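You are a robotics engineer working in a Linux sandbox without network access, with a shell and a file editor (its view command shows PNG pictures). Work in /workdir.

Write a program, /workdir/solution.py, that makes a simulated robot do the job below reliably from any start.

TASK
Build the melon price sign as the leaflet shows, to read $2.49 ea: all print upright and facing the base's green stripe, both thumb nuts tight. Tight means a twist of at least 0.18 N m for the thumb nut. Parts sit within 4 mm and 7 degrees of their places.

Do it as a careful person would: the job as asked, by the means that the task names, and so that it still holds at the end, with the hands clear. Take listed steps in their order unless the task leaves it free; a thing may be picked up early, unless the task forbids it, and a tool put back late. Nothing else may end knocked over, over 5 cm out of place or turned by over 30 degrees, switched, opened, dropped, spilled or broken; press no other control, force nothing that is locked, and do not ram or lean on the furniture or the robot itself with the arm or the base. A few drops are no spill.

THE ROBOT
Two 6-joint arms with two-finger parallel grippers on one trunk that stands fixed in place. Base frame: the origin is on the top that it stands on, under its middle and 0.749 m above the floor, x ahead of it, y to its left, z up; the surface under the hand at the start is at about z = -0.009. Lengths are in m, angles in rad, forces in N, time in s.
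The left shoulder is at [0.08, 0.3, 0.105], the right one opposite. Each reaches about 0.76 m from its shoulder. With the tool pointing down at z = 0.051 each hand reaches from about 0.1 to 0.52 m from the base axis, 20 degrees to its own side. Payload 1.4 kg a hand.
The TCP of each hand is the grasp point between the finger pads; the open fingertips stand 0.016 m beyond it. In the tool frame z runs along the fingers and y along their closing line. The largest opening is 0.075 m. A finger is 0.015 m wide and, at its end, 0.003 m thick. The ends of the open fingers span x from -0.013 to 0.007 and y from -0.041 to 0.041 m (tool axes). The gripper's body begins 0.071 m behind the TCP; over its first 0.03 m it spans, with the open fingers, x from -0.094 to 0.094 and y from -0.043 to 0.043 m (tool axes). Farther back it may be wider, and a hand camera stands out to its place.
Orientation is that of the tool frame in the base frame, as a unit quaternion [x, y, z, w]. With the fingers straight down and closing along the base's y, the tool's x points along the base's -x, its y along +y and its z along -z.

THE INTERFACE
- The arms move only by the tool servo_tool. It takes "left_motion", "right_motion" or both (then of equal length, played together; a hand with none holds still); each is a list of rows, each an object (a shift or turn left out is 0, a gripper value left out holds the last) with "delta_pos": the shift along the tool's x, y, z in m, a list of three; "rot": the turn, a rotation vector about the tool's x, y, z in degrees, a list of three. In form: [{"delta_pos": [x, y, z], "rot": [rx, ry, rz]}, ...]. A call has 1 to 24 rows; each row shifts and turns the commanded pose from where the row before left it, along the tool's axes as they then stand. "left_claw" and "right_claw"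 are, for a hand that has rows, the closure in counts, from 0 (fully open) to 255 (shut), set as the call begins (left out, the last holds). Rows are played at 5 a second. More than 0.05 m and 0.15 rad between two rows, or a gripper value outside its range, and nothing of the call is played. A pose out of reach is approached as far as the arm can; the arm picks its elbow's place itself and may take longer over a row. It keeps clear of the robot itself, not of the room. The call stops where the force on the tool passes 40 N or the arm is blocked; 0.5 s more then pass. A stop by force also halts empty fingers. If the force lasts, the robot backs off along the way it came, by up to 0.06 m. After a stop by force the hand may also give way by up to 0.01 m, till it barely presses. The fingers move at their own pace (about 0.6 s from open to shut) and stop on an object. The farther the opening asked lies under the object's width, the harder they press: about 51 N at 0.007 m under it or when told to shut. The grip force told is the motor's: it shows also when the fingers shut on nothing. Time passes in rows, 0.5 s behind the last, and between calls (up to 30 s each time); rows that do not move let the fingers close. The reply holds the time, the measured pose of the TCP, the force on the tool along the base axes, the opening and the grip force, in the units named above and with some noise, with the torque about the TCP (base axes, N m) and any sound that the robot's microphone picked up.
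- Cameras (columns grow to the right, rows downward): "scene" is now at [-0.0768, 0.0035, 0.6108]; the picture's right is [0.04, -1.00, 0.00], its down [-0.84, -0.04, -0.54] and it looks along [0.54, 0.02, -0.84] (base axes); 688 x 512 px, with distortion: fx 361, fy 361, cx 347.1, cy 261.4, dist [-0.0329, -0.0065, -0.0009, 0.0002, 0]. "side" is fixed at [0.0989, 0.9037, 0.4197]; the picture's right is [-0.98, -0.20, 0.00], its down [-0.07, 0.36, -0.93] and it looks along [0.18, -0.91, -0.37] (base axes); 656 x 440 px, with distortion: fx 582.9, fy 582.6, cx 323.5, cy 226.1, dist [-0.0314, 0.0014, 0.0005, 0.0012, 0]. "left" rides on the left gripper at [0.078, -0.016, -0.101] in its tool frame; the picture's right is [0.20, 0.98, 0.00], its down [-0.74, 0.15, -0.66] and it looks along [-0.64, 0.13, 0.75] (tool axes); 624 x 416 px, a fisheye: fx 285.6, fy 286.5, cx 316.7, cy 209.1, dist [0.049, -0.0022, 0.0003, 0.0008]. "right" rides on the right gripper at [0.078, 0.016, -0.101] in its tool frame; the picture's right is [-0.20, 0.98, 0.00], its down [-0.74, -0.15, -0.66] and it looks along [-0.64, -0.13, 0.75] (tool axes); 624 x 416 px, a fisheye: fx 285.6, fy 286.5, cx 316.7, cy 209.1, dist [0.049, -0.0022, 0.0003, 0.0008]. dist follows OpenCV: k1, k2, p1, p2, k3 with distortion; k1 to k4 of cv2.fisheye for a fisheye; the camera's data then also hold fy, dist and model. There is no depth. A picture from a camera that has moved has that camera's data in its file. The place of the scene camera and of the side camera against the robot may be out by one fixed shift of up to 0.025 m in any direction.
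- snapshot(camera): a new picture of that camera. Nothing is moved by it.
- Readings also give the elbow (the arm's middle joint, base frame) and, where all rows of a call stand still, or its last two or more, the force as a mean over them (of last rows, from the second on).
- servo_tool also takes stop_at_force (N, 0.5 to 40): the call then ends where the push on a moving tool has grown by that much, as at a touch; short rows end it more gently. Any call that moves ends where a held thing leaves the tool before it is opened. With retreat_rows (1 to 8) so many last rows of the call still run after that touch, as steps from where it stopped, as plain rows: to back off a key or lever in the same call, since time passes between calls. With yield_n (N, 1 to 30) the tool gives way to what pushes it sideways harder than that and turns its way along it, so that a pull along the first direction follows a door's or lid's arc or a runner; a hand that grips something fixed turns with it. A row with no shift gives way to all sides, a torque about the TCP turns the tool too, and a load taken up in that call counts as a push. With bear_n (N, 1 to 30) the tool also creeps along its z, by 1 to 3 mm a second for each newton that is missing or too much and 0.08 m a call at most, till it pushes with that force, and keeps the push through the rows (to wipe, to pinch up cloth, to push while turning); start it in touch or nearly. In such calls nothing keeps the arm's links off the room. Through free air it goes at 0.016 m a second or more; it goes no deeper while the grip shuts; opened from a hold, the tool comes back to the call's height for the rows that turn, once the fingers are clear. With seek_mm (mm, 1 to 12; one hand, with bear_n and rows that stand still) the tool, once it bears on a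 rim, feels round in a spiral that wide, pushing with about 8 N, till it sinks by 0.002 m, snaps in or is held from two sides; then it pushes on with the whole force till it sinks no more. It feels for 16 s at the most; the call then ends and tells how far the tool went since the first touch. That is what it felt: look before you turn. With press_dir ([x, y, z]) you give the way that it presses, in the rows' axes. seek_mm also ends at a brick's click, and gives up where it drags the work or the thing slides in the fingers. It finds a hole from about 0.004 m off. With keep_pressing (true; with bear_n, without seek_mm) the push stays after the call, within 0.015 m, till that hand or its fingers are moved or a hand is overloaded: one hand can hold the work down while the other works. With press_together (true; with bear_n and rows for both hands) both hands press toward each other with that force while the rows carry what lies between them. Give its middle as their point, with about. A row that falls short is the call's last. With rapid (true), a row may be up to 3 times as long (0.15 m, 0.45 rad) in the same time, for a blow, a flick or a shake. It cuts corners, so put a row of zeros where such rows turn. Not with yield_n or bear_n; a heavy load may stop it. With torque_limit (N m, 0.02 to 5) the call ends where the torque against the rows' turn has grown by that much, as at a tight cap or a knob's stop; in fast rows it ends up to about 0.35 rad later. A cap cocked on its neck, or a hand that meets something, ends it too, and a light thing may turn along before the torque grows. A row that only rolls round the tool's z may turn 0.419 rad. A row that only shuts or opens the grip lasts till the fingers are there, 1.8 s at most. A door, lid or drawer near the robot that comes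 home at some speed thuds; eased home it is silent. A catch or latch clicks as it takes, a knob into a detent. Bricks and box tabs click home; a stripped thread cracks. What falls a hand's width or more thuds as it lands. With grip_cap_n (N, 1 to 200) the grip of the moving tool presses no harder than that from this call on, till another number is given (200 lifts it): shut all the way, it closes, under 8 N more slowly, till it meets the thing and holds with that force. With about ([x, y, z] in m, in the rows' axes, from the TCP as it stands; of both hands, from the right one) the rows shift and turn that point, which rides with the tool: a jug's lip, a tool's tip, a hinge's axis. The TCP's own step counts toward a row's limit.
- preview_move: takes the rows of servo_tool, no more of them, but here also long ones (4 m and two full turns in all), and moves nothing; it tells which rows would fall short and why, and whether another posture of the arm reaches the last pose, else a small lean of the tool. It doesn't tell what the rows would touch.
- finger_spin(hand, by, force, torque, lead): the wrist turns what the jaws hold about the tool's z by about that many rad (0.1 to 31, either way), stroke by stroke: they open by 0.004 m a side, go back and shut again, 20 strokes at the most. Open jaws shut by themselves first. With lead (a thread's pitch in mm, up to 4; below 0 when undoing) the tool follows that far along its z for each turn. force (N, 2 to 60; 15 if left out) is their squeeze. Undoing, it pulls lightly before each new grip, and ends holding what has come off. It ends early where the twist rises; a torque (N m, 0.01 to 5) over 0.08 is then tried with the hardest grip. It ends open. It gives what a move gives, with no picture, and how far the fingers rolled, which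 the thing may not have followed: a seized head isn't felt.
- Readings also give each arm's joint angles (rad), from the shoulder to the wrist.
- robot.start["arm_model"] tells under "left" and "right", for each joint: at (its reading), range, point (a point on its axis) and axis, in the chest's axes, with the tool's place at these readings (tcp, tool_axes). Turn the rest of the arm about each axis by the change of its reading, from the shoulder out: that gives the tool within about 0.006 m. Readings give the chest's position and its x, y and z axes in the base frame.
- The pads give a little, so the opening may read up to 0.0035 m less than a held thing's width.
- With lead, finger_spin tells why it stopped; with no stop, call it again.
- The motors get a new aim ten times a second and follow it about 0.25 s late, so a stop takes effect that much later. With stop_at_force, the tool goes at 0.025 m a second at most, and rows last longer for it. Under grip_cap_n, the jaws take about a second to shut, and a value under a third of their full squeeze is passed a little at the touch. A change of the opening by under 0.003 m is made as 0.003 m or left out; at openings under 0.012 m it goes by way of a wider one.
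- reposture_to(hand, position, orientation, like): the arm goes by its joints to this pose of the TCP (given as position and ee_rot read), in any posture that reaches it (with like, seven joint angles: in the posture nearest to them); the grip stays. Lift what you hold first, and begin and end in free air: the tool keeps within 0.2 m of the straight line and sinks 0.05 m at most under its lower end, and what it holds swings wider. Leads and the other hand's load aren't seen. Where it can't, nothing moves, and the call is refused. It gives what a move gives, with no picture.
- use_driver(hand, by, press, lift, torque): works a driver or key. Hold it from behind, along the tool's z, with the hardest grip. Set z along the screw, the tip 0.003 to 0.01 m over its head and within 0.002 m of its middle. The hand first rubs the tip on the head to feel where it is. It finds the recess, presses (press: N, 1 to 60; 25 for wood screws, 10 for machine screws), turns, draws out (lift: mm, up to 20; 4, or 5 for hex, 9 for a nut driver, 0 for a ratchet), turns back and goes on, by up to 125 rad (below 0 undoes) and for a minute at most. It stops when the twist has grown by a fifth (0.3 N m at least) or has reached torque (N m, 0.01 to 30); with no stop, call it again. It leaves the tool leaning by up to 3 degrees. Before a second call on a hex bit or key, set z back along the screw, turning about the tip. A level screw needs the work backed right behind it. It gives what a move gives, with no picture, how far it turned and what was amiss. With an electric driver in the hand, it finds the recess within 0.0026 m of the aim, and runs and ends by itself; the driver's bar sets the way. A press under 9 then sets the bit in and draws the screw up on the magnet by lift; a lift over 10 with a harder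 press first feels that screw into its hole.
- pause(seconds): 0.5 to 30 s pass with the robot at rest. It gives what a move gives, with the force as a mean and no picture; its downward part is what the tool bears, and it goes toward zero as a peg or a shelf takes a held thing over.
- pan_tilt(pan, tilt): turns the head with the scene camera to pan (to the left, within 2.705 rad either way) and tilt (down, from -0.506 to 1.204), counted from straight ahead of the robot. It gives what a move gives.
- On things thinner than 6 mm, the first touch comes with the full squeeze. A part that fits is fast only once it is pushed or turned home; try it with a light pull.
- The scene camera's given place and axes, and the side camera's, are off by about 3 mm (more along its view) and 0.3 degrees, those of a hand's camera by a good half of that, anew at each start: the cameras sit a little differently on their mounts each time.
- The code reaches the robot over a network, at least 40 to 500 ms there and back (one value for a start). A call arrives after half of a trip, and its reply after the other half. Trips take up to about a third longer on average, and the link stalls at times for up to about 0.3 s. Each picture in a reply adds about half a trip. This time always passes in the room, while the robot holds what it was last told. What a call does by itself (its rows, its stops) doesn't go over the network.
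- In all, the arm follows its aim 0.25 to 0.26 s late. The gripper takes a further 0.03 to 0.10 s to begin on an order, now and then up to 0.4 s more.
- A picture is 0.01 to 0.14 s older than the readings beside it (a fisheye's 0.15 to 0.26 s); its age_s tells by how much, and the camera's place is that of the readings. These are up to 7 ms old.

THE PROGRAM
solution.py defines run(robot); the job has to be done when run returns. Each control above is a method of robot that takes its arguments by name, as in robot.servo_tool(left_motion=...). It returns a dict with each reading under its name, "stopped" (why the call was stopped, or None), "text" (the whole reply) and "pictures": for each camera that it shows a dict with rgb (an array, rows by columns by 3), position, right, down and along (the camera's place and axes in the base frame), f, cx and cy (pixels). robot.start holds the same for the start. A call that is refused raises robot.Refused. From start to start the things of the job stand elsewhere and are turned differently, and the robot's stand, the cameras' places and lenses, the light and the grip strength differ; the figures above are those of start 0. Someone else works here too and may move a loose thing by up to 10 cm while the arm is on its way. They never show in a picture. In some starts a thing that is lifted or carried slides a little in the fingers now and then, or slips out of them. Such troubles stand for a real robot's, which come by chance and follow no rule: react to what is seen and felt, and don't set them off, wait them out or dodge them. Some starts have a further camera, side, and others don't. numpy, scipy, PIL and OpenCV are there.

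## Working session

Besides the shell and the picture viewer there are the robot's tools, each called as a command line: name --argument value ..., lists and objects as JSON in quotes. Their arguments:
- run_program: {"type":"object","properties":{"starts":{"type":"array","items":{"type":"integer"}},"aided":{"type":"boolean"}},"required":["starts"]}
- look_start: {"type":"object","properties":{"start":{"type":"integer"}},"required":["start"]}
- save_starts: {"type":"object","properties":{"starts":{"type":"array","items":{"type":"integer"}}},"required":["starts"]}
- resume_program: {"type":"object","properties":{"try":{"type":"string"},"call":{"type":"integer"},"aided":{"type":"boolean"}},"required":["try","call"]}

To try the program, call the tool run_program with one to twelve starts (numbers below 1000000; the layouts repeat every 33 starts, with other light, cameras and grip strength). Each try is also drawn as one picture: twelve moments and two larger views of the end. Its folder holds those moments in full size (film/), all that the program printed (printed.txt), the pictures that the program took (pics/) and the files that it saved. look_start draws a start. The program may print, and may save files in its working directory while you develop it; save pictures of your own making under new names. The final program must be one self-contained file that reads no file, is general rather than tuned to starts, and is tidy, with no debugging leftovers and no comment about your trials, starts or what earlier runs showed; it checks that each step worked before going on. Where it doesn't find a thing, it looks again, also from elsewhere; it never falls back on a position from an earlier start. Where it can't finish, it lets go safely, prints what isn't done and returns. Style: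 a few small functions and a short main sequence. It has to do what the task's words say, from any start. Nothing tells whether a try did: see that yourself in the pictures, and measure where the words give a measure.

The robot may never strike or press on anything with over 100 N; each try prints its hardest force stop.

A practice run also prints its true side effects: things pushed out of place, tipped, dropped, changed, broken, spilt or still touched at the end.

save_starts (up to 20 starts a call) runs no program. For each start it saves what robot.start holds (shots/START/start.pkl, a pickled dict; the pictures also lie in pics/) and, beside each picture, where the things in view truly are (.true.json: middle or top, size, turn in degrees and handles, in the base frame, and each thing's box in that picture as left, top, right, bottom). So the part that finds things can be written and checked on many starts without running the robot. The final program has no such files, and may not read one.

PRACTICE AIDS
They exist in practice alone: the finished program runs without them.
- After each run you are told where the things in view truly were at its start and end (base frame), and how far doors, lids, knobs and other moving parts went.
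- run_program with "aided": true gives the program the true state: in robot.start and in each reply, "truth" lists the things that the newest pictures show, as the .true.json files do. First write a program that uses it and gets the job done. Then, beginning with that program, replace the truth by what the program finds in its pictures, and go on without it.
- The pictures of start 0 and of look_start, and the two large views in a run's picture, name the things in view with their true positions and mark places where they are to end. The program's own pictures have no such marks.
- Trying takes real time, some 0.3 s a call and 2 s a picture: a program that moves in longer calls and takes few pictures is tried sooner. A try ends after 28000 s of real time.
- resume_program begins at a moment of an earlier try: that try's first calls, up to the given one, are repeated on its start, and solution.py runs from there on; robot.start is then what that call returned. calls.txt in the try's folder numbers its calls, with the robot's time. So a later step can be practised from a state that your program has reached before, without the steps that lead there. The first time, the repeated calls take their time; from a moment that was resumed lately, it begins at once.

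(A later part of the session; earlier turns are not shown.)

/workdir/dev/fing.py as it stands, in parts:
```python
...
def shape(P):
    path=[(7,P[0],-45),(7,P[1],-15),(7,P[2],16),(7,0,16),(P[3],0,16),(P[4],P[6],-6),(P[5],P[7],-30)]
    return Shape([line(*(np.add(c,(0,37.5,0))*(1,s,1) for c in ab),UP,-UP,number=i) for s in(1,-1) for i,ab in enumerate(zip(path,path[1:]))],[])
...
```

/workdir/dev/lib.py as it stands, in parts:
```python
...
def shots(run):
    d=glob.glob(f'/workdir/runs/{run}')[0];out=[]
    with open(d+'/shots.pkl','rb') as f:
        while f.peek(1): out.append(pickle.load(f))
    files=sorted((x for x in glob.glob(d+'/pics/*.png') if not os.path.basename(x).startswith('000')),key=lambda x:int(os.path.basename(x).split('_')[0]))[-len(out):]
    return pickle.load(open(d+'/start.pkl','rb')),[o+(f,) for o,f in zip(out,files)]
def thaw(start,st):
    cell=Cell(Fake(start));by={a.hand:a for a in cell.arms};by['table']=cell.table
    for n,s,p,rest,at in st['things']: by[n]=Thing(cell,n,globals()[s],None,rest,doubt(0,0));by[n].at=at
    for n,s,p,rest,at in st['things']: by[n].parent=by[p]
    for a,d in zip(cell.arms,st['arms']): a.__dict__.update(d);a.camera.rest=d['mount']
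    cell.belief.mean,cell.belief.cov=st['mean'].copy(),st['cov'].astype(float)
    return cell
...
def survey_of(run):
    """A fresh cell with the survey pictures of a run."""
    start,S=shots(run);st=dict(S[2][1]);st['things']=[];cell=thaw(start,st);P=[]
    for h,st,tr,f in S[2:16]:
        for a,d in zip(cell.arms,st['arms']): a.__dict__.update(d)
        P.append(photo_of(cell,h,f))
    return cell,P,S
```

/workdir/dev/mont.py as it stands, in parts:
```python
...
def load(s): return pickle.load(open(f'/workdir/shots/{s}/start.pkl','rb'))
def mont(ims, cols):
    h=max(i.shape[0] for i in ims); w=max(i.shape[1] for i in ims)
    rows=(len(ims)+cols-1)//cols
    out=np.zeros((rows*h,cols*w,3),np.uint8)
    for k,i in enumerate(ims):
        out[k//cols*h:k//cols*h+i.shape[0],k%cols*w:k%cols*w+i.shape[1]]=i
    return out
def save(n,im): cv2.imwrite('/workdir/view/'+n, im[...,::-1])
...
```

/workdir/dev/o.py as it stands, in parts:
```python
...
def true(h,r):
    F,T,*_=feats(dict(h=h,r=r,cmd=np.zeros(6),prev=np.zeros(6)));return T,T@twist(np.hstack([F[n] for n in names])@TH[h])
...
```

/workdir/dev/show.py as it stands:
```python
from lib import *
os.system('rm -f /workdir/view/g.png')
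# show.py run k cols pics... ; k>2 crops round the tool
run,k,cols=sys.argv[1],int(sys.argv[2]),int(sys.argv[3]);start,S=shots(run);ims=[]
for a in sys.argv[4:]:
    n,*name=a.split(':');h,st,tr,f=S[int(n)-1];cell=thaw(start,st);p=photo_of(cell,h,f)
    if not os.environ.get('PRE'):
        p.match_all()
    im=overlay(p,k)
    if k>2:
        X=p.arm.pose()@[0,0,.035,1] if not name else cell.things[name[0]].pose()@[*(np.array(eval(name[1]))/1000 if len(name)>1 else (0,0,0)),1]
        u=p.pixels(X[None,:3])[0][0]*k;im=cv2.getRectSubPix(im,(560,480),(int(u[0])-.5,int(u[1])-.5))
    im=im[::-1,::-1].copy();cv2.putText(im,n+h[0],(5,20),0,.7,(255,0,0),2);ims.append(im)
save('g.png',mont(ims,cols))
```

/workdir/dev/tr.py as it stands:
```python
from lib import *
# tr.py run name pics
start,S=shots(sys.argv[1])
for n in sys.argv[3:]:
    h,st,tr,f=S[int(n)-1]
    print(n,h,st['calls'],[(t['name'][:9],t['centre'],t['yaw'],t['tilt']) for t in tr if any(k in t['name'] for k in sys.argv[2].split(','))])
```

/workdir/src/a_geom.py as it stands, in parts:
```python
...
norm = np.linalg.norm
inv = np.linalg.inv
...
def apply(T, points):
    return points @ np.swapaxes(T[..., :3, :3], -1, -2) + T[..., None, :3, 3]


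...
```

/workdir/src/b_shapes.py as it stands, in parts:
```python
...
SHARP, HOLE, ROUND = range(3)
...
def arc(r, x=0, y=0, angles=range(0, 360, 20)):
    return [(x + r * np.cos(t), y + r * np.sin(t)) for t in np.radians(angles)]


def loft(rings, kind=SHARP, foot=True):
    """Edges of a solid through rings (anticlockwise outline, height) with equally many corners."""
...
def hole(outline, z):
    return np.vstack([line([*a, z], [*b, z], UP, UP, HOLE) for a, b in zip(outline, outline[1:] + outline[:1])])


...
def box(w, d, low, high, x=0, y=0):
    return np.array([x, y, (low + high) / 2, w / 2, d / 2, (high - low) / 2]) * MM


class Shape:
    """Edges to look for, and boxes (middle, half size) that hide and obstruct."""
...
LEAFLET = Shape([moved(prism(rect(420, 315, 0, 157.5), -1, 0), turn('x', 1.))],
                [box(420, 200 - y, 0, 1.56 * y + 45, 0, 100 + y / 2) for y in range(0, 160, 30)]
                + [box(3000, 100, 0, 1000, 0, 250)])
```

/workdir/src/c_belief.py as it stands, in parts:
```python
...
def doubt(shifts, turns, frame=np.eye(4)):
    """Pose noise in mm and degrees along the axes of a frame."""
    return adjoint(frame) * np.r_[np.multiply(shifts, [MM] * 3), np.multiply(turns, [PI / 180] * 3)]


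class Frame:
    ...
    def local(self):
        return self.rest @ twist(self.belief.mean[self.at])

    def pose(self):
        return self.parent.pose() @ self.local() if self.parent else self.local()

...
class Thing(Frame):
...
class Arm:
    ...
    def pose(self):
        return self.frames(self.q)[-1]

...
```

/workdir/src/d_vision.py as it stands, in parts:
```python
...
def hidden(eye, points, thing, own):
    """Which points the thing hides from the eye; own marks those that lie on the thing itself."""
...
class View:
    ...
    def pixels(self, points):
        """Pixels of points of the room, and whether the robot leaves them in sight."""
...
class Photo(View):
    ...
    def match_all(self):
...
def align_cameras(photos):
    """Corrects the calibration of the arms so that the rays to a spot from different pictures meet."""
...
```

```bash
cd /workdir; for s in 20 4; do grep -B14 -A8 -m1 "STOP" runs/017_start$s/log.txt | sed 's/ sd .*//; s/  */ /g' | cut -c1-220; echo; done; ./lg 017_start4 "PLAN nut 1" 20; python3 dev/tr.py 017_start2 post,base 28 32 34 35
```

```text
 125 .. [ 0.2 0. -2.7] [ 0.2 0. -2.8] [1.0, -0.9, -0.4]
 125 down -5.81
 127 pic 32 l [-0.1 0.3 -0.1] base:58/68 post1:43/47
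 129 pic 33 r [-0. 0. 0.] base:61/66 post1:33/40
 129 .. [-0.1 -0.3 -5.1] [-0.1 -0.3 -5.1] [-0.9, 0.9, -1.4]
 130 push -9.13 [ 0. -0.2 -6.8]
 131 push -13.13 [ 0.1 -0.4 -10.5]
 131 push -17.13 [ 0.3 0.1 -14.6]
 132 push -21.13 [ 0.3 0.1 -18.8]
 133 push -25.13 [ 0.2 0.2 -18.9]
 134 push -29.13 [ 0.4 -0.1 -19.1]
 135 pic 34 l [-0.1 0.4 -0.3] base:68/73 post1:42/44
 137 pic 35 r [-0. 0. 0.] base:58/66 post1:29/37
 137 .. [ 0. -0. -18.8] [ 0. -0. -18.7] [1.6, -1.4, 9.5]
 137 STOP stopped in row 1 (left hand): the force on the tool passed its limit at 40 N (the readings are from after the stop); the commanded pose is now the measured one
 137 stopped in row 1 (left hand): the force on the tool passed its limit at 40 N (the readings are from after the stop); the commanded pose is now the measured one
 140 pic 36 l [-0. -0. 0.8] base:56/64
 142 pic 37 r [ 0.1 -0.1 0. ] base:60/66
 142 SITS [ 0. -0.3 -18.9] [ 0. 0. -18.9]
 142 PLAN post 2 call 123 [('left', [0.0, 0.095], -10), ('right', [0.0, 0.06], -120), ('left', [0.0, 0.095], -40)] 0.83
 150 pic 38 l [-0.3 0. -0.5] 
 153 pic 39 l [ 0.2 0.3 -0. ] 
 155 pic 40 l [-0. -0.6 -0.1] 

 196 .. [-0.2 -0.1 -0.9] [-0.2 -0.1 -0.9] [1.0, -1.0, -0.2]
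 196 down -3.00
 198 pic 40 r [-0.3 -0.2 -0.1] base:56/59 post1:46/50
 200 pic 41 l [-0. -0. -0.] base:32/50 post1:36/39
 200 .. [-0. 0.9 -3.6] [-0. 0.9 -3.6] [-1.0, -1.4, -0.2]
 202 push -7.60 [-0.4 0.4 -7. ]
 203 push -11.60 [ -0. 0.4 -13. ]
 204 push -17.02 [ -0.2 0.3 -17. ]
 204 push -21.04 [ -0.1 0.4 -18.3]
 205 push -25.04 [ -0.6 0.3 -18.4]
 206 push -29.04 [ -0.7 -0.2 -19. ]
 207 pic 42 r [ 0.1 0. -0.3] base:58/63 post1:39/42
 209 pic 43 l [-0.1 -0. -0. ] base:31/52 post1:29/31
 209 .. [ -0.5 -0.3 -18.7] [ -0.5 -0.3 -18.8] [-1.3, 0.1, 12.6]
 209 STOP stopped in row 1 (right hand): the force on the tool passed its limit at 40 N (the readings are from after the stop); the commanded pose is now the measured one
 209 stopped in row 1 (right hand): the force on the tool passed its limit at 40 N (the readings are from after the stop); the commanded pose is now the measured one
 213 pic 44 r [ 0.2 -0.1 0.3] base:52/57
 215 pic 45 l [ 0.2 0.4 -0.1] base:30/52
 215 SITS [ -0.1 0.5 -19. ] [ -0.1 0.3 -19. ]
 215 PLAN post 2 call 167 [('left', [0.0, 0.095], -20)] 0.13
 227 pic 46 l [-0.5 -0. -1.1] base:42/49
 232 pic 47 l [0.7 0.2 0.1] base:40/47
 238 pic 48 l [-0.4 0.1 -0.1] base:38/44

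 723 PLAN nut 1 call 656 [('left', [0.0, 0.013], 0), ('T', 0, '')] 0.64
 736 pic 208 l [-1.2 -1. 0.6] 
 741 pic 209 l [ 0. -0.3 1.9] 
 748 pic 210 l [ 0.5 0.7 -0.3] 
 754 GRIP 0.00
 757 Traceback (most recent call last):
 File "solution.py", line 1478, in run
 try: (nut_test if job.part.shape is NUT else seat)(fetch(cell, job), job)
 ~~~~~^^^^^^^^^^^
 File "solution.py", line 1159, in fetch
 pick(arm, job.part, *grip)
 ~~~~^^^^^^^^^^^^^^^^^^^^^^
 File "solution.py", line 1099, in pick
 take_hold(arm, part, grasp, width)
 ~~~~~~~~~^^^^^^^^^^^^^^^^^^^^^^^^^
 File "solution.py", line 1092, in take_hold
 raise Setback(f'the {part.name} is not between the fingers')
<run_path>.Setback: the nut 1 is not between the fingers

28 left 103 [('sign base', [0.339, -0.183, 0.008], -81.0, 0), ('grooved p', [0.321, -0.07, 0.102], -83.0, 0), ('grooved p', [0.456, 0.081, 0.084], -70.0, 0)]
32 left 113 [('sign base', [0.339, -0.183, 0.008], -81.0, 0), ('grooved p', [0.321, -0.069, 0.099], -83.0, 0), ('grooved p', [0.456, 0.081, 0.084], -70.0, 0)]
34 left 120 [('sign base', [0.339, -0.183, 0.008], -81.0, 0), ('grooved p', [0.321, -0.068, 0.099], -83.0, 0), ('grooved p', [0.456, 0.081, 0.084], -70.0, 0)]
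35 right 122 [('sign base', [0.339, -0.183, 0.008], -81.0, 0), ('grooved p', [0.321, -0.068, 0.099], -83.0, 0), ('grooved p', [0.456, 0.081, 0.084], -70.0, 0)]
```

```bash
cd /workdir; export W=300; ./nut 017_start8 "PLAN nut 1" 150 | awk 'NR<16 || (NR>24 && NR<34)'; grep -n "heard\|SITS\|Setback" runs/017_start8/log.txt; for s in 20 4 10; do grep "SITS" runs/017_start$s/log.txt; done
```

```text
 834 PLAN nut 1 call 649 [('right', [0.0, 0.013], -20)] 1.59
 860 GRIP 24.70
 866 PLAN nut 1 call 670 [('right', [-0.003, 0.014], -19)] 1.50
 912 H 1.00 b-87.0 ([0.248, -0.034, 0.178], 31.0, 1)]
 918 H -1.00 b-87.0 ([0.248, -0.035, 0.175], 31.0, 1)]
 923 H -3.00 b-87.0 ([0.247, -0.034, 0.174], 32.0, 1)]
 928 H -5.00 b-87.0 ([0.247, -0.034, 0.172], 32.0, 2)]
 934 H -7.00 b-87.0 ([0.247, -0.033, 0.171], 31.0, 1)]
 934 range -1.04 0.96
 937 S 0 None [ 0.6 1.4 -4.8] [-1.5, -4.1, -2.9] [0.07, 0.01, 0.04] 24.70 940 b-87.0 ([0.246, -0.028, 0.172], -29.0, 2)]
 940 heard: thud
 943 heard: thud, thud
 950 [([0.257, -0.149, 0.005], -87.0, 0)]
 954 lost
 954 PLAN nut 2 call 735 [('right', [0.0, 0.013], -25)] 1.03
1064 b-87.0 ([0.263, -0.267, 0.165], -87.0, 0)]
1068 S 1 None [ 0.3 -0.7 -2.6] [0.0, 1.4, 0.7] [0.02, 0.02, -0.13] 24.701071 b-87.0 ([0.264, -0.267, 0.165], -86.0, 0)]
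1078 b-87.0 ([0.263, -0.267, 0.165], -86.0, 0)]
1081 S 2 None [-0.1 -0.2 -2.7] [-0.1, 1.4, -0.1] [0.03, -0.01, -0.05] 24.701087 b-87.0 ([0.263, -0.267, 0.165], -86.0, 0)]
1090 S 3 None [ 0. -0.4 -2.9] [-0.5, 0.2, -0.1] [0.01, 0.03, -0.07] 24.701096 b-87.0 ([0.263, -0.267, 0.165], -86.0, 0)]
1100 S 4 None [ 0. -0.5 -2.8] [-1.0, 0.4, -0.1] [0.03, 0.02, -0.08] 24.701106 b-87.0 ([0.263, -0.267, 0.165], -86.0, 0)]
1109 S 5 None [-0. -0.5 -2.7] [-0.5, -0.4, -0.6] [0.02, 0.03, -0.04] 24.701115 b-87.0 ([0.263, -0.267, 0.165], -86.0, 0)]
1120 S 6 None [-0. -0.3 -5.7] [0.6, -0.3, 3.7] [-0.01, 0.09, -0.06] 24.701126 b-87.0 ([0.263, -0.267, 0.165], -86.0, 0)]
1129 S 7 None [-0.2 0. -5.9] [0.6, -0.2, 3.8] [-0.03, 0.09, -0.01] 24.701135 b-87.0 ([0.263, -0.267, 0.165], -86.0, 0)]
49: 189 SITS [ -0.3   0.2 -19.2] [ -0.3   0.2 -19.2]
103: 355 SITS [  0.    0.4 -19.1] [  0.    0.  -19.1]
206: 529 SITS [ -0.2  -0.1 -66.6] [  0.1  -0.9 -66.7]
296: 688 SITS [ -0.1  -0.3 -48.6] [  0.2  -0.1 -49. ]
374: 834 SITS [ -1.1  -1.  -24.3] [ -1.    0.3 -24.4]
423: 940 heard: thud
424: 943 heard: thud, thud
725:1525 heard: thud
786:1640 SITS [-0.2 -0.  -9. ] [-0.2 -0.5 -9. ]
833:1745 SITS [ 0. -0. -9.] [-0.  0. -9.]
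 142 SITS [  0.   -0.3 -18.9] [  0.    0.  -18.9]
 292 SITS [ -0.1  -0.5 -19.1] [ -0.1  -0.2 -19. ]
 416 SITS [ -0.4  -1.5 -66.3] [ -0.1   1.4 -66.7]
 534 SITS [ -0.3  -0.3 -49. ] [  0.3   0.3 -48.8]
 639 SITS [ -0.4  -0.5 -24. ] [ -1.3  -1.1 -24.2]
 215 SITS [ -0.1   0.5 -19. ] [ -0.1   0.3 -19. ]
 321 SITS [  0.4  -0.  -19.2] [  0.4   0.2 -19.2]
 454 SITS [  2.2   0.8 -66.5] [  3.4   0.6 -66.2]
 604 SITS [ -0.5   0.3 -49. ] [ -0.1  -0.  -48.9]
 723 SITS [ -0.9   0.4 -24. ] [ -0.6   0.2 -24.1]
 237 SITS [ -0.3  -0.  -19. ] [ -0.3  -0.2 -18.9]
 312 SITS [ -0.1   0.  -18.9] [ -0.1  -0.1 -19. ]
 448 SITS [  0.5  -1.1 -66.6] [  0.6   0.6 -66.4]
 571 SITS [ -0.3   0.4 -48.8] [ -0.3  -0.4 -49. ]
 690 SITS [  0.2  -0.4 -24.4] [  1.3  -0.5 -24.5]
```

```bash
cd /workdir; W=220 ./lg 017_start8 "PLAN nut 1 call 670" 26; grep "range" runs/017_start8/log.txt; grep -A3 "PLAN nut 1 call 670" runs/017_start8/log.txt | tail -2
```

```text
 866 PLAN nut 1 call 670 [('right', [-0.003, 0.014], -19)] 1.50
 873 pic 214 r [-0. -0. 0.3] base:8/11 nut1:30/36
 873 .. [-0.1 5.4 18.9] [-0.1 5.4 18.9] [1.9, 1.5, 1.7]
 889 pic 215 r [ 0. 0.3 -0.2] base:10/15 nut1:32/36
 891 pic 216 l [-0.8 1.2 -0.7] base:20/25 nut1:8/28
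 891 .. [-1. 0.8 7.1] [-1. 0.7 7.1] [2.0, 3.0, 1.3]
 894 pic 217 r [ 0.1 0. -0.1] base:12/18 nut1:31/36
 897 pic 218 l [-0. -0.1 -0.1] base:20/25 nut1:4/24
 897 .. [ 1. -0.6 2.5] [ 1. -0.6 2.5] [1.5, 1.0, 0.2]
 900 pic 219 r [-0.2 -0.1 -0.1] base:13/17 nut1:30/36
 902 pic 220 l [ 0. 0. -0.] base:20/25 nut1:4/23
 902 .. [-0.5 -0.7 2.7] [-0.5 -0.7 2.7] [-1.2, -2.2, -1.7]
 905 pic 221 r [-0. 0.3 -0.1] base:12/17 nut1:32/36
 907 pic 222 l [ 0. -0. -0.] base:21/25 nut1:4/24
 907 .. [-0.6 -0.2 2.5] [-0.6 -0.2 2.5] [-1.6, -2.0, -1.9]
 910 pic 223 r [ 0.1 0. -0.1] base:11/16 nut1:33/36
 912 pic 224 l [-0. 0. -0.] base:21/25 nut1:8/25
 912 .. [-0.1 1. 2.6] [-0.1 0.9 2.6] [-0.5, 0.6, 0.4]
 912 H 1.00 [([0.257, -0.149, 0.005], -87.0, 0), ([0.248, -0.034, 0.178], 31.0, 1)]
 916 pic 225 r [-0.1 -0.1 -0.1] base:15/18 nut1:32/36
 918 pic 226 l [-0. 0. -0.] base:21/25 nut1:5/24
 918 .. [ 0.7 0.9 -0.9] [ 0.7 0.9 -0.9] [0.5, 1.0, 0.3]
 918 H -1.00 [([0.257, -0.149, 0.005], -87.0, 0), ([0.248, -0.035, 0.175], 31.0, 1)]
 921 pic 227 r [-0.1 0.1 -0.2] base:15/19 nut1:31/37
 923 pic 228 l [-0. 0. 0.] base:21/25 nut1:4/24
 923 .. [-0.5 0.3 -1.7] [-0.5 0.3 -1.7] [-0.7, 0.1, 0.7]
 934 range -1.04 0.96
1052 range 0.00 -0.00
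 873    .. [-0.1  5.4 18.9] [-0.1  5.4 18.9] [1.9, 1.5, 1.7] sd [0.4 0.5 0.4 0.4 0.5 0.4]
 889   pic 215 r [ 0.   0.3 -0.2] base:10/15 nut1:32/36
```

```bash
cd /workdir; python3 dev/show.py 017_start8 5 2 "217:nut 1" "218:nut 1" "214:nut 1" "216:nut 1"; python3 dev/tr.py 017_start8 post,nut,bar 214 218
```

```text
214 right 673 [('grooved p', [0.252, -0.033, 0.081], -87.0, 0), ('grooved p', [0.263, -0.264, 0.081], 93.0, 0), ('cross bar', [0.257, -0.147, 0.146], 93.0, 0), ('thumb nut', [0.253, -0.033, 0.194], 30.0, 1), ('thumb nut', [0.118, -0.124, 0.0], -83.0, 0)]
218 left 687 [('grooved p', [0.252, -0.033, 0.081], -87.0, 0), ('grooved p', [0.263, -0.264, 0.081], 93.0, 0), ('cross bar', [0.257, -0.147, 0.146], 93.0, 0), ('thumb nut', [0.247, -0.035, 0.178], 30.0, 1), ('thumb nut', [0.118, -0.124, 0.0], -83.0, 0)]
```

View /workdir/view/g.png

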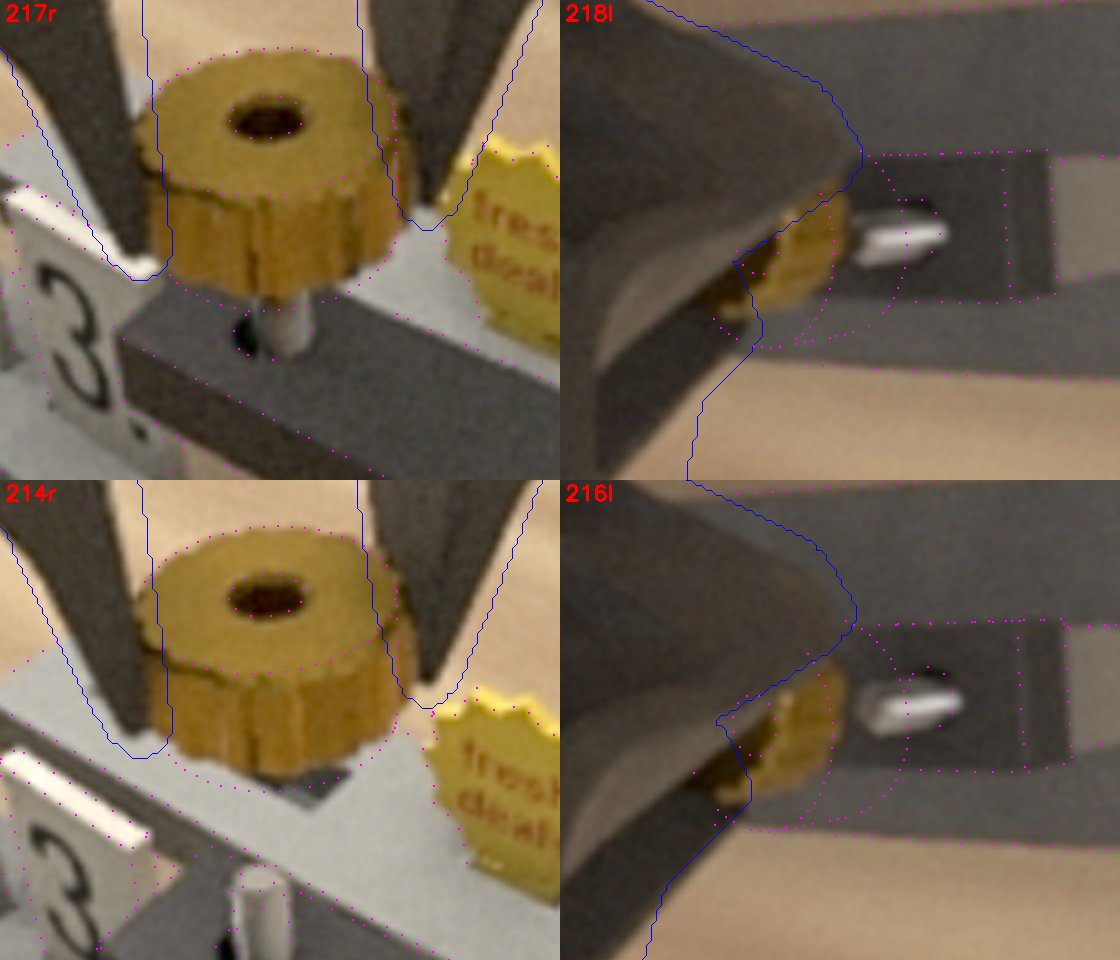

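```bash
cd /workdir; for s in 20 10; do ./lg 017_start$s "PLAN nut 1" 40 | grep " pic " | sed -n '4,8p'; done; ./lg 017_start10 "PLAN nut 2" 40 | grep " pic " | sed -n '4,8p';  ./lg 017_start8 "PLAN nut 2" 40 | grep " pic " | sed -n '4,8p'; cat dev/cal.py
```

```text
 665 pic 199 l [ 0.5 0.5 -0.2] base:57/65 nut1:24/36
 670 pic 200 l [-0.9 0.8 -0.7] base:57/67 nut1:28/35
 682 pic 201 l [0.1 0.1 0.4] base:55/68 nut1:28/35
 684 pic 202 r [-0.3 0.5 -0.5] base:13/13 nut1:19/26
 686 pic 203 l [ 0.1 -0. 0.2] base:61/69 nut1:29/35
 716 pic 207 r [-0.1 0.2 -0.2] nut1:27/37
 722 pic 208 r [-0.4 0.5 -0.2] base:45/49 nut1:31/36
 734 pic 209 r [ 0.1 -0.1 -0.1] base:46/52 nut1:27/36
 736 pic 210 l [-0.1 -0.3 -0.1] base:48/53 nut1:24/38
 738 pic 211 r [ 0. -0.3 -0.1] base:48/54 nut1:23/36
1349 pic 324 l [-0.1 0.5 -0.3] base:8/15 nut2:20/34
1354 pic 325 l [0. 0.6 0.2] base:7/58 rossbar:11/50 post1:10/23 instrip:3/12 nut2:24/34 nut1:7/14
1368 pic 326 l [ 0.1 -0.7 -0.1] base:15/57 rossbar:12/35 instrip:4/10 nut2:28/34 nut1:9/33
1370 pic 327 r [-0.8 -0.6 -0.2] base:6/15 rossbar:16/40 nut1:21/38 nut2:11/21
1372 pic 328 l [-0.3 -0. -0.3] base:16/61 rossbar:12/35 instrip:5/12 nut2:28/34 nut1:11/29
 990 pic 240 r [-0.3 -0.5 0.1] base:53/59 nut2:24/33
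 996 pic 241 r [-0.3 0.1 -0. ] base:38/48 nut1:6/14 nut2:30/33
1007 pic 242 r [0.1 0.1 0.1] base:43/49 nut1:2/11 nut2:30/33
1009 pic 243 l [-0.1 0.4 -0.4] nut2:8/12
1012 pic 244 r [-0.1 0.1 -0.1] base:30/38 nut1:1/9 nut2:28/33
from lib import *
import lib,inspect,textwrap
src=open('/workdir/src/d_vision.py').read();a=src.index('    def edges(self');b=src.index('SPHERE =')
exec(textwrap.dedent(src[a:b]).replace('def edges','def edges2').replace('return found[:, 3:5]','return found[:, :3], found[:, 3:5]'),lib.__dict__);edges2=lib.edges2
def fields(shape,P):
    x,y,z=(P*1000).T;X,Y,Z=np.eye(3);near=lambda a,b:np.abs(a-b)<.05;o=lambda m,v:np.asarray(m,float)[:,None]*v;w,d,h=shape.size*1000
    F={}
    if shape is POST:
        top=shape.boxes[1,5]*2000;st=z>top+.01;r=np.c_[x-STUD,y,0*x];r/=norm(r,axis=1)[:,None]+1e-9;g=(np.abs(y)<5)&(x>3)&~st&(z>76);w=2*np.abs(x).max(initial=12);d=shape.size[1]*1000
        F=dict(xlo=o(x<-11,X),xhi=o(x>11.3,X),d=o((np.abs(y)>8.5)*np.sign(y)/2,Y),top=o(near(z,top),Z),groove=o((g&(z<top-.01))*np.sign(y)/2,Y),mouth=o((g&near(z,top))*np.sign(y)/2,Y),floor=o(g&(x<6)&(z<top-.01),X),floortop=o(g&(x<6)&near(z,top),X),
               flare=o(g&near(z,140),Z),studx=o(st,X),studr=o(st&(z<h-.01),r),tipr=o(near(z,h),r),studtop=o(near(z,h),Z),shoulder=o(near(z,165.5),Z),taper=o(near(z,5),Z))
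    elif shape is NUT:
        r=np.c_[x,y,0*x];R=norm(r,axis=1);r/=R[:,None]
        F=dict(r=o((R>10)&(z<14.9),r),rtop=o((R>10)&(z>14.9),r),low=o(z<4.7,Z),hole=o(R<6,r),sh=o(near(z,14),Z),top=o(z>14.9,Z))
    elif shape in (BASE,STRIP,PANEL,BAR,TILE,PANEL_HOLDER,POST_HOLDER):
        F=dict(w=o((np.abs(x)>w/2-2.1)*np.sign(x)/2,X),d=o((np.abs(y)>d/2-.01)*np.sign(y)/2,Y),h=o(z>h-.01,Z))
        if shape in (STRIP,PANEL,TILE): F.update(footd=o(near(z,0)*np.sign(y)/2,Y),rise=o(near(z,3),Z))
        if shape is BAR:
            hole_=(np.abs(np.abs(x)-119)<6)&(np.abs(y)<6);r=np.c_[x-119*np.sign(x),y,0*x];r/=norm(r,axis=1)[:,None];sl=(np.abs(x)<70)&(np.abs(y)<5)
            F.update(holex=o(hole_*np.sign(x),X),holer=o(hole_,r),slotx=o(sl*np.sign(x),X),slotw=o(sl*np.sign(np.abs(x)-45)*np.sign(x)/2,X),slotd=o(sl*np.sign(y)/2,Y))
    return F
NAME={id(v):k for k,v in globals().items() if isinstance(v,Shape)}
def collect(run,step):
    start,S=shots(run);out=[]
    for h,st,tr,f in S[16::step]:
        cell=thaw(start,st);p=photo_of(cell,h,f);b=cell.belief
        def loosen():
            p.arm.camera.loosen(doubt(1.5,.3))
            for t in cell.things.values():
                if t.parent in cell.arms: t.loosen(doubt(1.5,1.))
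                elif t.shape in (POST,BAR,NUT,STRIP,PANEL): t.loosen(doubt([.5,.5,.0],[.2,.2 if t.shape is POST else 0,1.5 if t.shape is POST else .2]))
        loosen();prior=b.mean.copy(),b.root();p.match_all()
        things=[t for t in cell.things.values() if p.expected[t]>5 and p.share(t)>.45]
        if not things: continue
        P,pix,nor,kinds,num,own,H=edges2(p,things);off,wt=p.contrasts(pix,nor,kinds,5.5);cols={}
        for i,t in enumerate(things):
            m=own==i
            for k,v in fields(t.shape,apply(inv(t.pose()),P[m])).items():
                cols.setdefault(NAME[id(t.shape)]+'.'+k,np.zeros(len(H)))[m]=(H[m][:,t.at[:3]]*v).sum(1)*.001
        A=H@prior[1];u,s,vt=np.linalg.svd(A,full_matrices=False);k=(s>.3).sum();z0=vt[:k]@np.linalg.solve(prior[1],b.mean-prior[0]);A=u[:,:k]*s[:k]
        out.append([A,cols,off+(A@z0)[:,None],wt,num,z0])
    return out
if __name__=='__main__':
    from multiprocessing import Pool
    runs=[os.path.basename(r) for a in sys.argv[2:] for r in glob.glob('/workdir/runs/'+a)]
    D=sum(Pool(2).starmap(collect,[(r,int(sys.argv[1])) for r in runs]),[]);keys=sorted({k for d in D for k in d[1]});th=np.zeros(len(keys))
    for d in D: d[1]=np.stack([d[1].get(k,np.zeros(len(d[0]))) for k in keys],1)
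    for width in np.geomspace(2,.7,14):
        N=np.eye(len(keys));g=np.zeros(len(keys));back=[]
        for A,B,off,wt,num,z in D:
            pull=wt*np.exp(-.5*((off-(A@z+B@th)[:,None])/width)**2);tot=pull.sum(1)+.15;tr=1-.15/tot;y=(pull*off).sum(1)/(pull.sum(1)+1e-9)
            W=tr/(.2+.06*np.bincount(num,tr)[num]);K=inv(np.eye(A.shape[1])+A.T*W@A);C=A.T*W@B;a=A.T*W@y
            N+=B.T*W@B-C.T@K@C;g+=B.T*W@y-C.T@K@a;back.append((K,C,a))
        th=np.linalg.solve(N,g)
        for d,(K,C,a) in zip(D,back): d[5]=K@(a-C@th)
    print(len(D),', '.join('%s %.2f±%.2f'%x for x in zip(keys,th,np.sqrt(np.diag(inv(N))))))
```

```bash
cd /workdir; python3 dev/show.py 017_start10 6 2 "209:nut 1:(0,0,6)" "210:nut 1:(0,0,6)"; cp view/g.png view/g1.png; python3 dev/show.py 017_start20 6 2 "201:nut 1:(0,0,6)" "202:nut 1:(0,0,6)"; python3 -c "
import cv2,numpy as np
cv2.imwrite('view/g.png',np.vstack([cv2.imread('view/g1.png'),cv2.imread('view/g.png')]))"; python3 - <<'E'
import json,glob
t=json.load(open(glob.glob('/workdir/shots/0/pics/*scene.true.json')[0]))
print([x for x in (t if isinstance(t,list) else t['things']) if 'nut' in x['name']][:1])
E
```

```text
[{'name': 'thumb nut', 'centre': [0.161, -0.209, -0.002], 'size': [0.026, 0.026, 0.015], 'yaw': -155.0, 'tilt': 0, 'foot_top_z': [-0.009, 0.006], 'box': [478, 330, 495, 345]}]
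```

View /workdir/view/g.png

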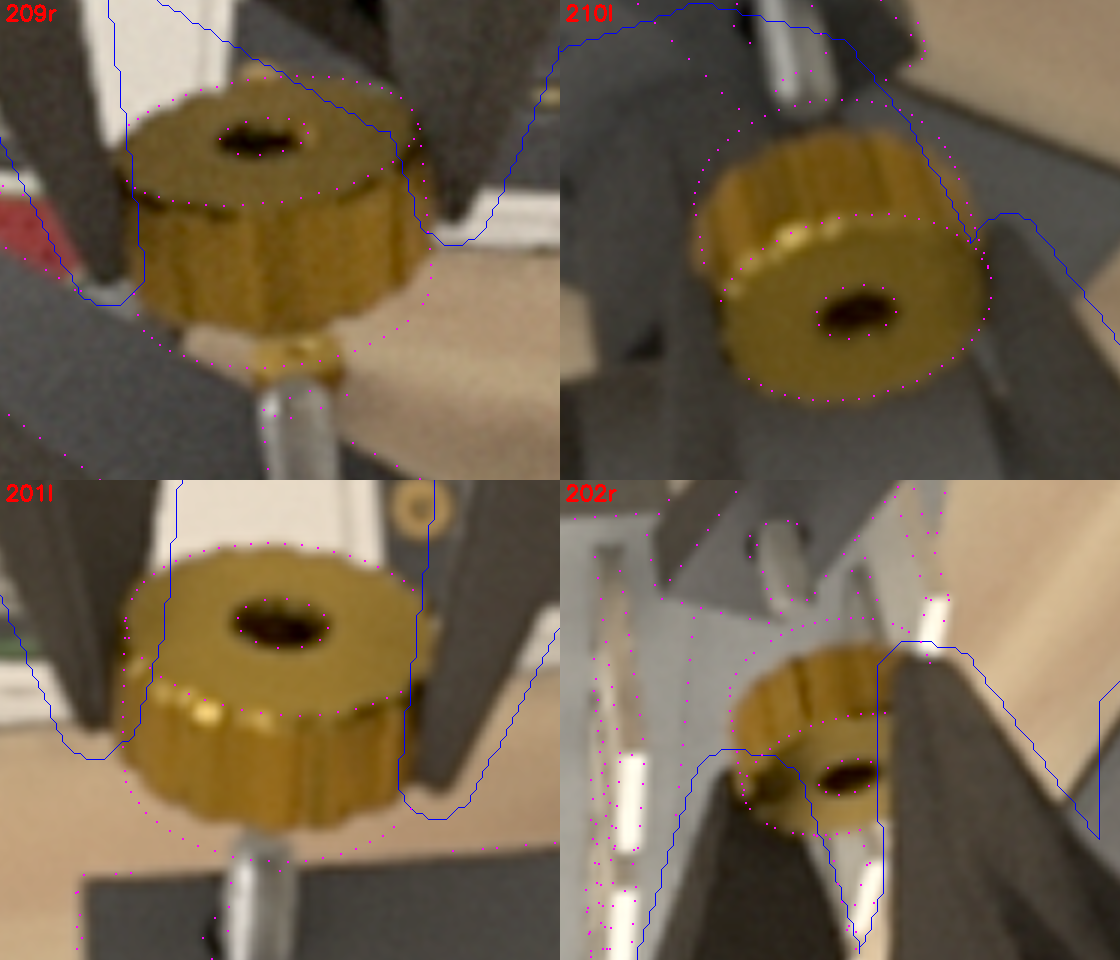

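```bash
cd /workdir; ./ed <<'E'
@@ b sub
(arc(12.4), 1), (arc(12.4), 15)
==
(arc(12.4), 4.2), (arc(12.4), 15)
@@ cal.py sub
S[16::step]
==
S[int(os.environ.get('A',16)):int(os.environ.get('B',9999)):step]
E
cd dev; A=195 B=260 python3 cal.py 2 017_start10 017_start20 | tr ',' '\n' | grep "NUT\|stud\|BAR" | tr '\n' ','; cat rep.py
```

```text
66 BAR.d -0.39±0.04, BAR.h -0.33±0.06, BAR.holer 0.49±0.11, BAR.holex 0.12±0.19, BAR.slotd -0.05±0.03, BAR.slotw 0.09±0.04, BAR.slotx 0.08±0.04, BAR.w 0.18±0.19, NUT.hole -0.23±0.02, NUT.low 1.09±0.13, NUT.r 0.39±0.03, NUT.rtop -0.31±0.02, NUT.sh 0.00±1.00, NUT.top 0.24±0.12, POST.studr -0.78±0.09, POST.studtop -1.21±0.19, POST.studx -1.24±0.19,"""Replays the pictures of runs through the tracker and compares held parts near their seats with the truth."""
from lib import *
import lib
TN={'tile $':'dollar','tile 2.':'two','tile 4':'four','tile 9':'nine','tile ea':'each','post 1':'grooved','post 2':'grooved','nut 1':'thumb','nut 2':'thumb','base':'sign base'}
def true_of(t,tr):
    c=[x for x in tr or [] if x['name'].startswith(TN.get(t.name,t.name))];c.sort(key=lambda x:norm(x['centre']-t.middle()))
    return np.array(c[0]['centre']) if c and norm(c[0]['centre']-t.middle())<.05 else None
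def replay(run,verbose=(),keep=()):
    start,S=shots(run);cell=thaw(start,S[16][1]);old=S[16][1];out=collections.defaultdict(list);J={j.part.name:j for j in jobs_of(cell.things)};moves=[];ims=[];base=None
    for n,(h,st,tr,f) in list(enumerate(S,1))[16:]:
        lib.note=lambda *a:moves.append((n,a[1]))
        by={a.hand:a for a in cell.arms}|cell.things|{'table':cell.table}
        for a,d in zip(cell.arms,st['arms']):
            step=norm(d['q']-a.q);a.__dict__.update(d);a.wobble(min(1,step/.5));[l.loosen(l.slide(2,1)) for l in (a.held(),a.other().held()) if l and step>.4]
        for (name,_,p,rest,at),(_,_,p0,r0,_) in zip(st['things'],old['things']):
            if p!=p0 or not np.allclose(rest,r0): by[name].attach(by[p],rest,np.linalg.cholesky(st['cov'][np.ix_(at,at)]+1e-14*np.eye(6)));[shake(cell) for _ in range(9*(p not in SIDE))]
        old=st;part=by[h].held() or by[h].other().held();job=J.get(part.name) if part else None;near=job and norm(part.pose()[:3,3]-job.seat()[:3,3])<.11
        if near and part.parent is by[h]:
            part.loosen(part.slide(.2,.3));shake(cell)
        p=photo_of(cell,h,f).match_all();b=true_of(cell.things['base'],tr);base=base if b is None else b
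        if n in keep: ims.append(overlay(p,3)[::-1,::-1])
        if near:
            hosts=[m[0] for m in job.marks];T=[true_of(t,tr) if t.name!='base' else base for t in [part]+hosts]
            if all(t is not None for t in T):
                e=job.mouth()[:3,:3].T@((part.middle()-(hosts[0].middle()+hosts[1].middle())/2)-(T[0]-(T[1]+T[2])/2))*1000;out[part.name].append(e)
                if n in verbose: print(n,h[0],e,'hand',cell.belief.mean[part.at]*1000,'abs',(part.middle()-T[0])*1000,'%.2f'%p.share(part),job.miss()*1000)
    return run,out,moves,ims
if __name__=='__main__':
    from multiprocessing import Pool
    runs=[os.path.basename(r) for a in sys.argv[1:] for r in sorted(glob.glob('/workdir/runs/'+a))];A=[]
    for run,out,moves,_ in Pool(2).map(replay,runs,1):
        print(run,'; '.join('%s %.1f %.1f %.1f'%(k[-6:],*np.sqrt(np.mean(np.square(v),0))) for k,v in out.items()),[(n,m[-5:]) for n,m in moves][:8]);A+=sum(out.values(),[])
    print('rms',np.sqrt(np.mean(np.square(A),0)),'p95',np.percentile(np.abs(A),95,0))
```

```bash
cd /workdir; ./ed <<'E'
@@ b span
NUT = Shape(
==
MELON = 
==
NUT = Shape([loft([(arc(12.7), 5), (arc(12.2), 15)], ROUND), hole(arc(3.5, 0, 0, range(0, 360, 30)), 15)],
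            [box(24, 24, 5, 15), box(10, 10, 0, 5)])
E
cat > dev/o1.py <<'E'
from lib import *
def ortho(P,z,res=.002):
    x,y=np.mgrid[-.05:.9:res,-.9:.75:res];pts=np.c_[x.ravel(),y.ravel(),np.full(x.size,z)];out=[]
    for p in P:
        with p:
            w=apply(p.cell.table.pose(),pts);pix,seen=p.pixels(w);eye=p.arm.camera.pose()[:3,3]
        d=eye-w;wt=seen*(d[:,2]/norm(d,axis=1))**6
        out.append((cv2.remap(p.rgb,pix.reshape(*x.shape,2).astype(np.float32),None,cv2.INTER_LINEAR).astype(np.float32),wt.reshape(x.shape)))
    return (sum(a*w[...,None] for a,w in out)/(1e-9+sum(w for a,w in out))[...,None]).astype(np.uint8)[::-1,::-1]
ims=[]
for r in sys.argv[1:]:
    cell,P,S=survey_of(r);align_cameras(P);t=time.time();ims.append(ortho(P,.015,.0025));print(time.time()-t)
save('g.png',mont(ims,2))
E
cd dev; python3 o1.py 013_start0 014_start3 014_start16 017_start4 016_start1 015_start29
```

```text
0.7015013694763184
0.6578822135925293
0.6698586940765381
0.6183476448059082
0.6391966342926025
0.6330530643463135
```

View /workdir/view/g.png

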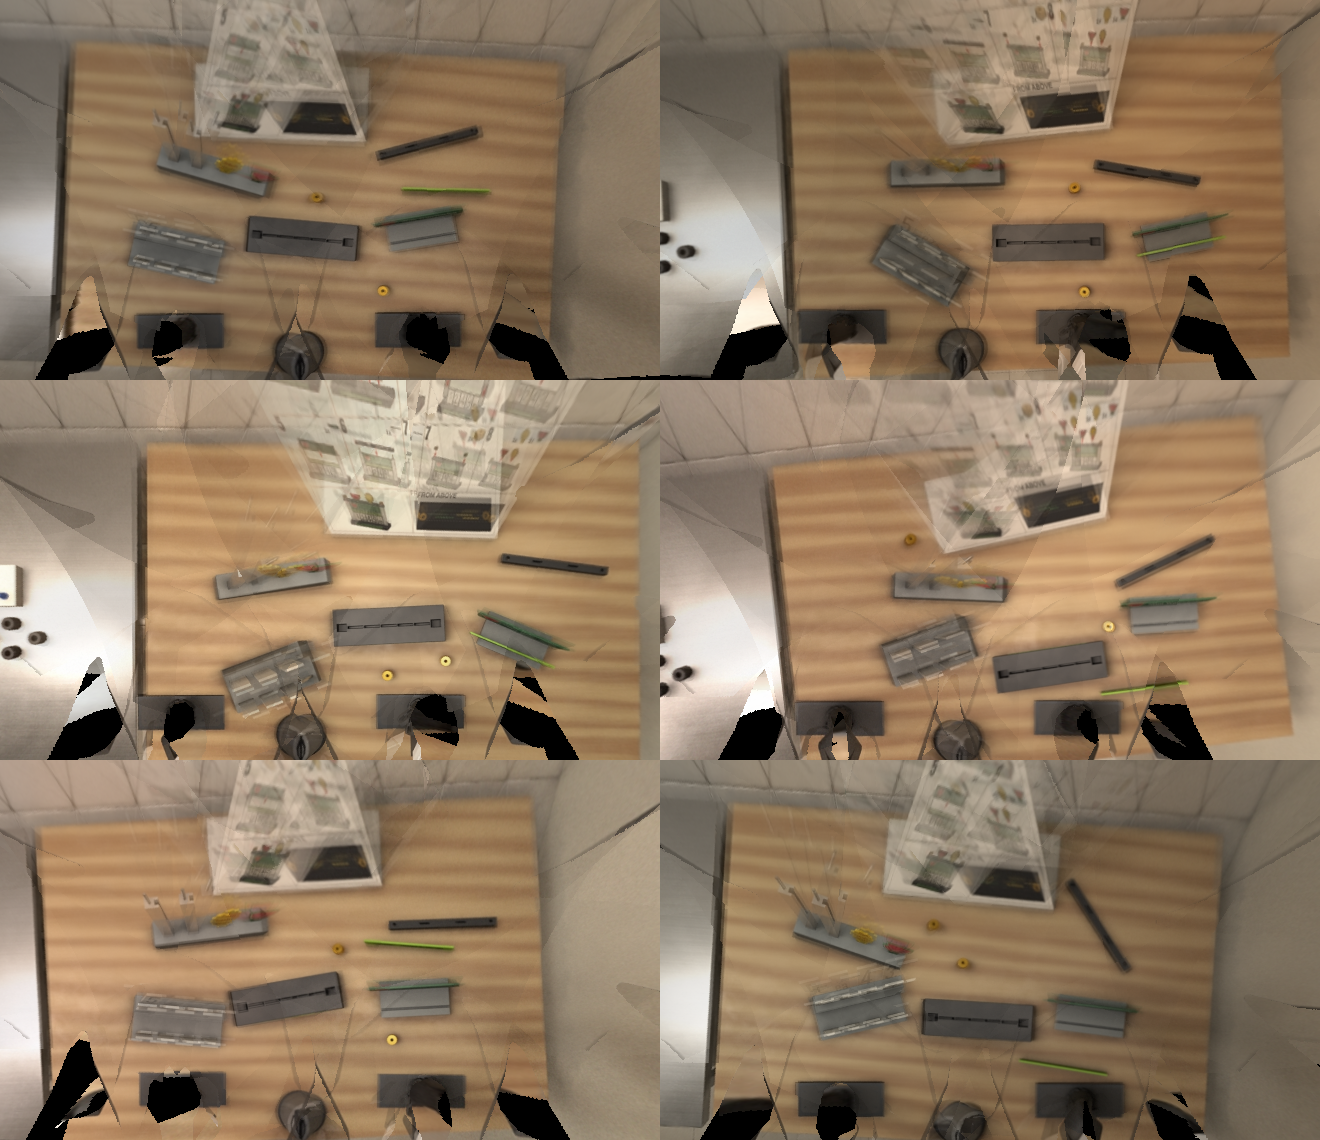

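```bash
cd /workdir; cat > dev/o2.py <<'E'
from lib import *
def tints(rgb):
    L=np.log(cv2.GaussianBlur(rgb.astype(np.float32),(0,0),.8)+6);return np.stack([L[...,0]-L[...,1],L[...,2]-L[...,1],L.mean(2)],-1)
def one(r):
    start,S=shots(r);cell,P,S=survey_of(r);align_cameras(P);c2=thaw(start,S[16][1]);by={'table':cell.table}
    for n,t in c2.things.items(): by[n]=Thing(cell,n,t.shape,by[getattr(t.parent,'name','table')],t.local(),doubt([6,6,0],[0,0,1.5]) if t.parent is c2.table else doubt(.3,.3))
    D=collections.defaultdict(list);W=collections.defaultdict(list)
    for p in P:
        with p: p.match_all()
    x,y=np.mgrid[.1:.5:.01,-.5:.4:.01];g=apply(cell.table.pose(),np.c_[x.ravel(),y.ravel(),0*x.ravel()])
    for p in P:
        with p:
            p.t=tints(p.rgb);pix,seen=p.pixels(g);u=pix[seen].round().astype(int);W[p.arm.hand].append(p.t[u[:,1],u[:,0]])
    per={h:[np.median(w,0) for w in v if len(w)>300] for h,v in W.items()}
    W={h:np.median(np.vstack(v),0) for h,v in W.items()}
    for p in P:
        with p:
            eye=p.arm.camera.pose()[:3,3];pix,seen=p.pixels(g)
            for o in cell.things.values(): seen&=~hidden(eye,g,o,False)
            u=pix[seen].round().astype(int);D['wood'].append(p.t[u[:,1],u[:,0]]-W[p.arm.hand])
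            for n,t in cell.things.items():
                if t.shape is LEAFLET: continue
                b=t.shape.boxes[0];pts=apply(t.pose(),b[:3]+b[3:]*np.random.uniform(-.7,.7,(100,3)));pix,seen=p.pixels(pts)
                for o in cell.things.values():
                    if o is not t: seen&=~hidden(eye,pts,o,False)
                e=(inv(t.pose())@np.r_[eye,1])[:3];e/=norm(e)
                if e[2]<.6 or (b[4]<.004 and abs(e[1])<.3): continue
                u=pix[seen].round().astype(int);D[n.split()[0]+('H' if 'holder' in n else '')+('B' if b[4]<.004 and e[1]>0 else '')].append(p.t[u[:,1],u[:,0]]-W[p.arm.hand])
    return r,W,{h:np.std(v,0) for h,v in per.items()},{k:np.vstack(v) for k,v in D.items()}
from multiprocessing import Pool
runs=[os.path.basename(r) for a in sys.argv[1:] for r in sorted(glob.glob('/workdir/runs/'+a))];A=collections.defaultdict(list)
for r,W,sd,D in Pool(2).map(one,runs):
    print(r,*W.values(),*sd.values())
    for k,v in D.items():
        if len(v)>20: A[k].append(v)
for k,v in A.items(): print('%8s'%k,len(v),'med',np.median(np.vstack(v),0),'between',np.std([np.median(x,0) for x in v],0),'p10',np.percentile(np.vstack(v),10,0),'p90',np.percentile(np.vstack(v),90,0))
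E
cd dev; time python3 o2.py "014_*" "016_start[12]" 017_start10 017_start4
```

```text
multiprocessing.pool.RemoteTraceback: 
"""
Traceback (most recent call last):
  File "/workdir/dev/o2.py", line 5, in one
    start,S=shots(r);cell,P,S=survey_of(r);align_cameras(P);c2=thaw(start,S[16][1]);by={'table':cell.table}
                                                                          ~^^^^
IndexError: list index out of range
"""

The above exception was the direct cause of the following exception:

Traceback (most recent call last):
  File "/workdir/dev/o2.py", line 32, in <module>
    for r,W,sd,D in Pool(2).map(one,runs):
                    ~~~~~~~~~~~^^^^^^^^^^
IndexError: list index out of range

real	0m28.937s
user	0m53.646s
sys	0m1.397s
```

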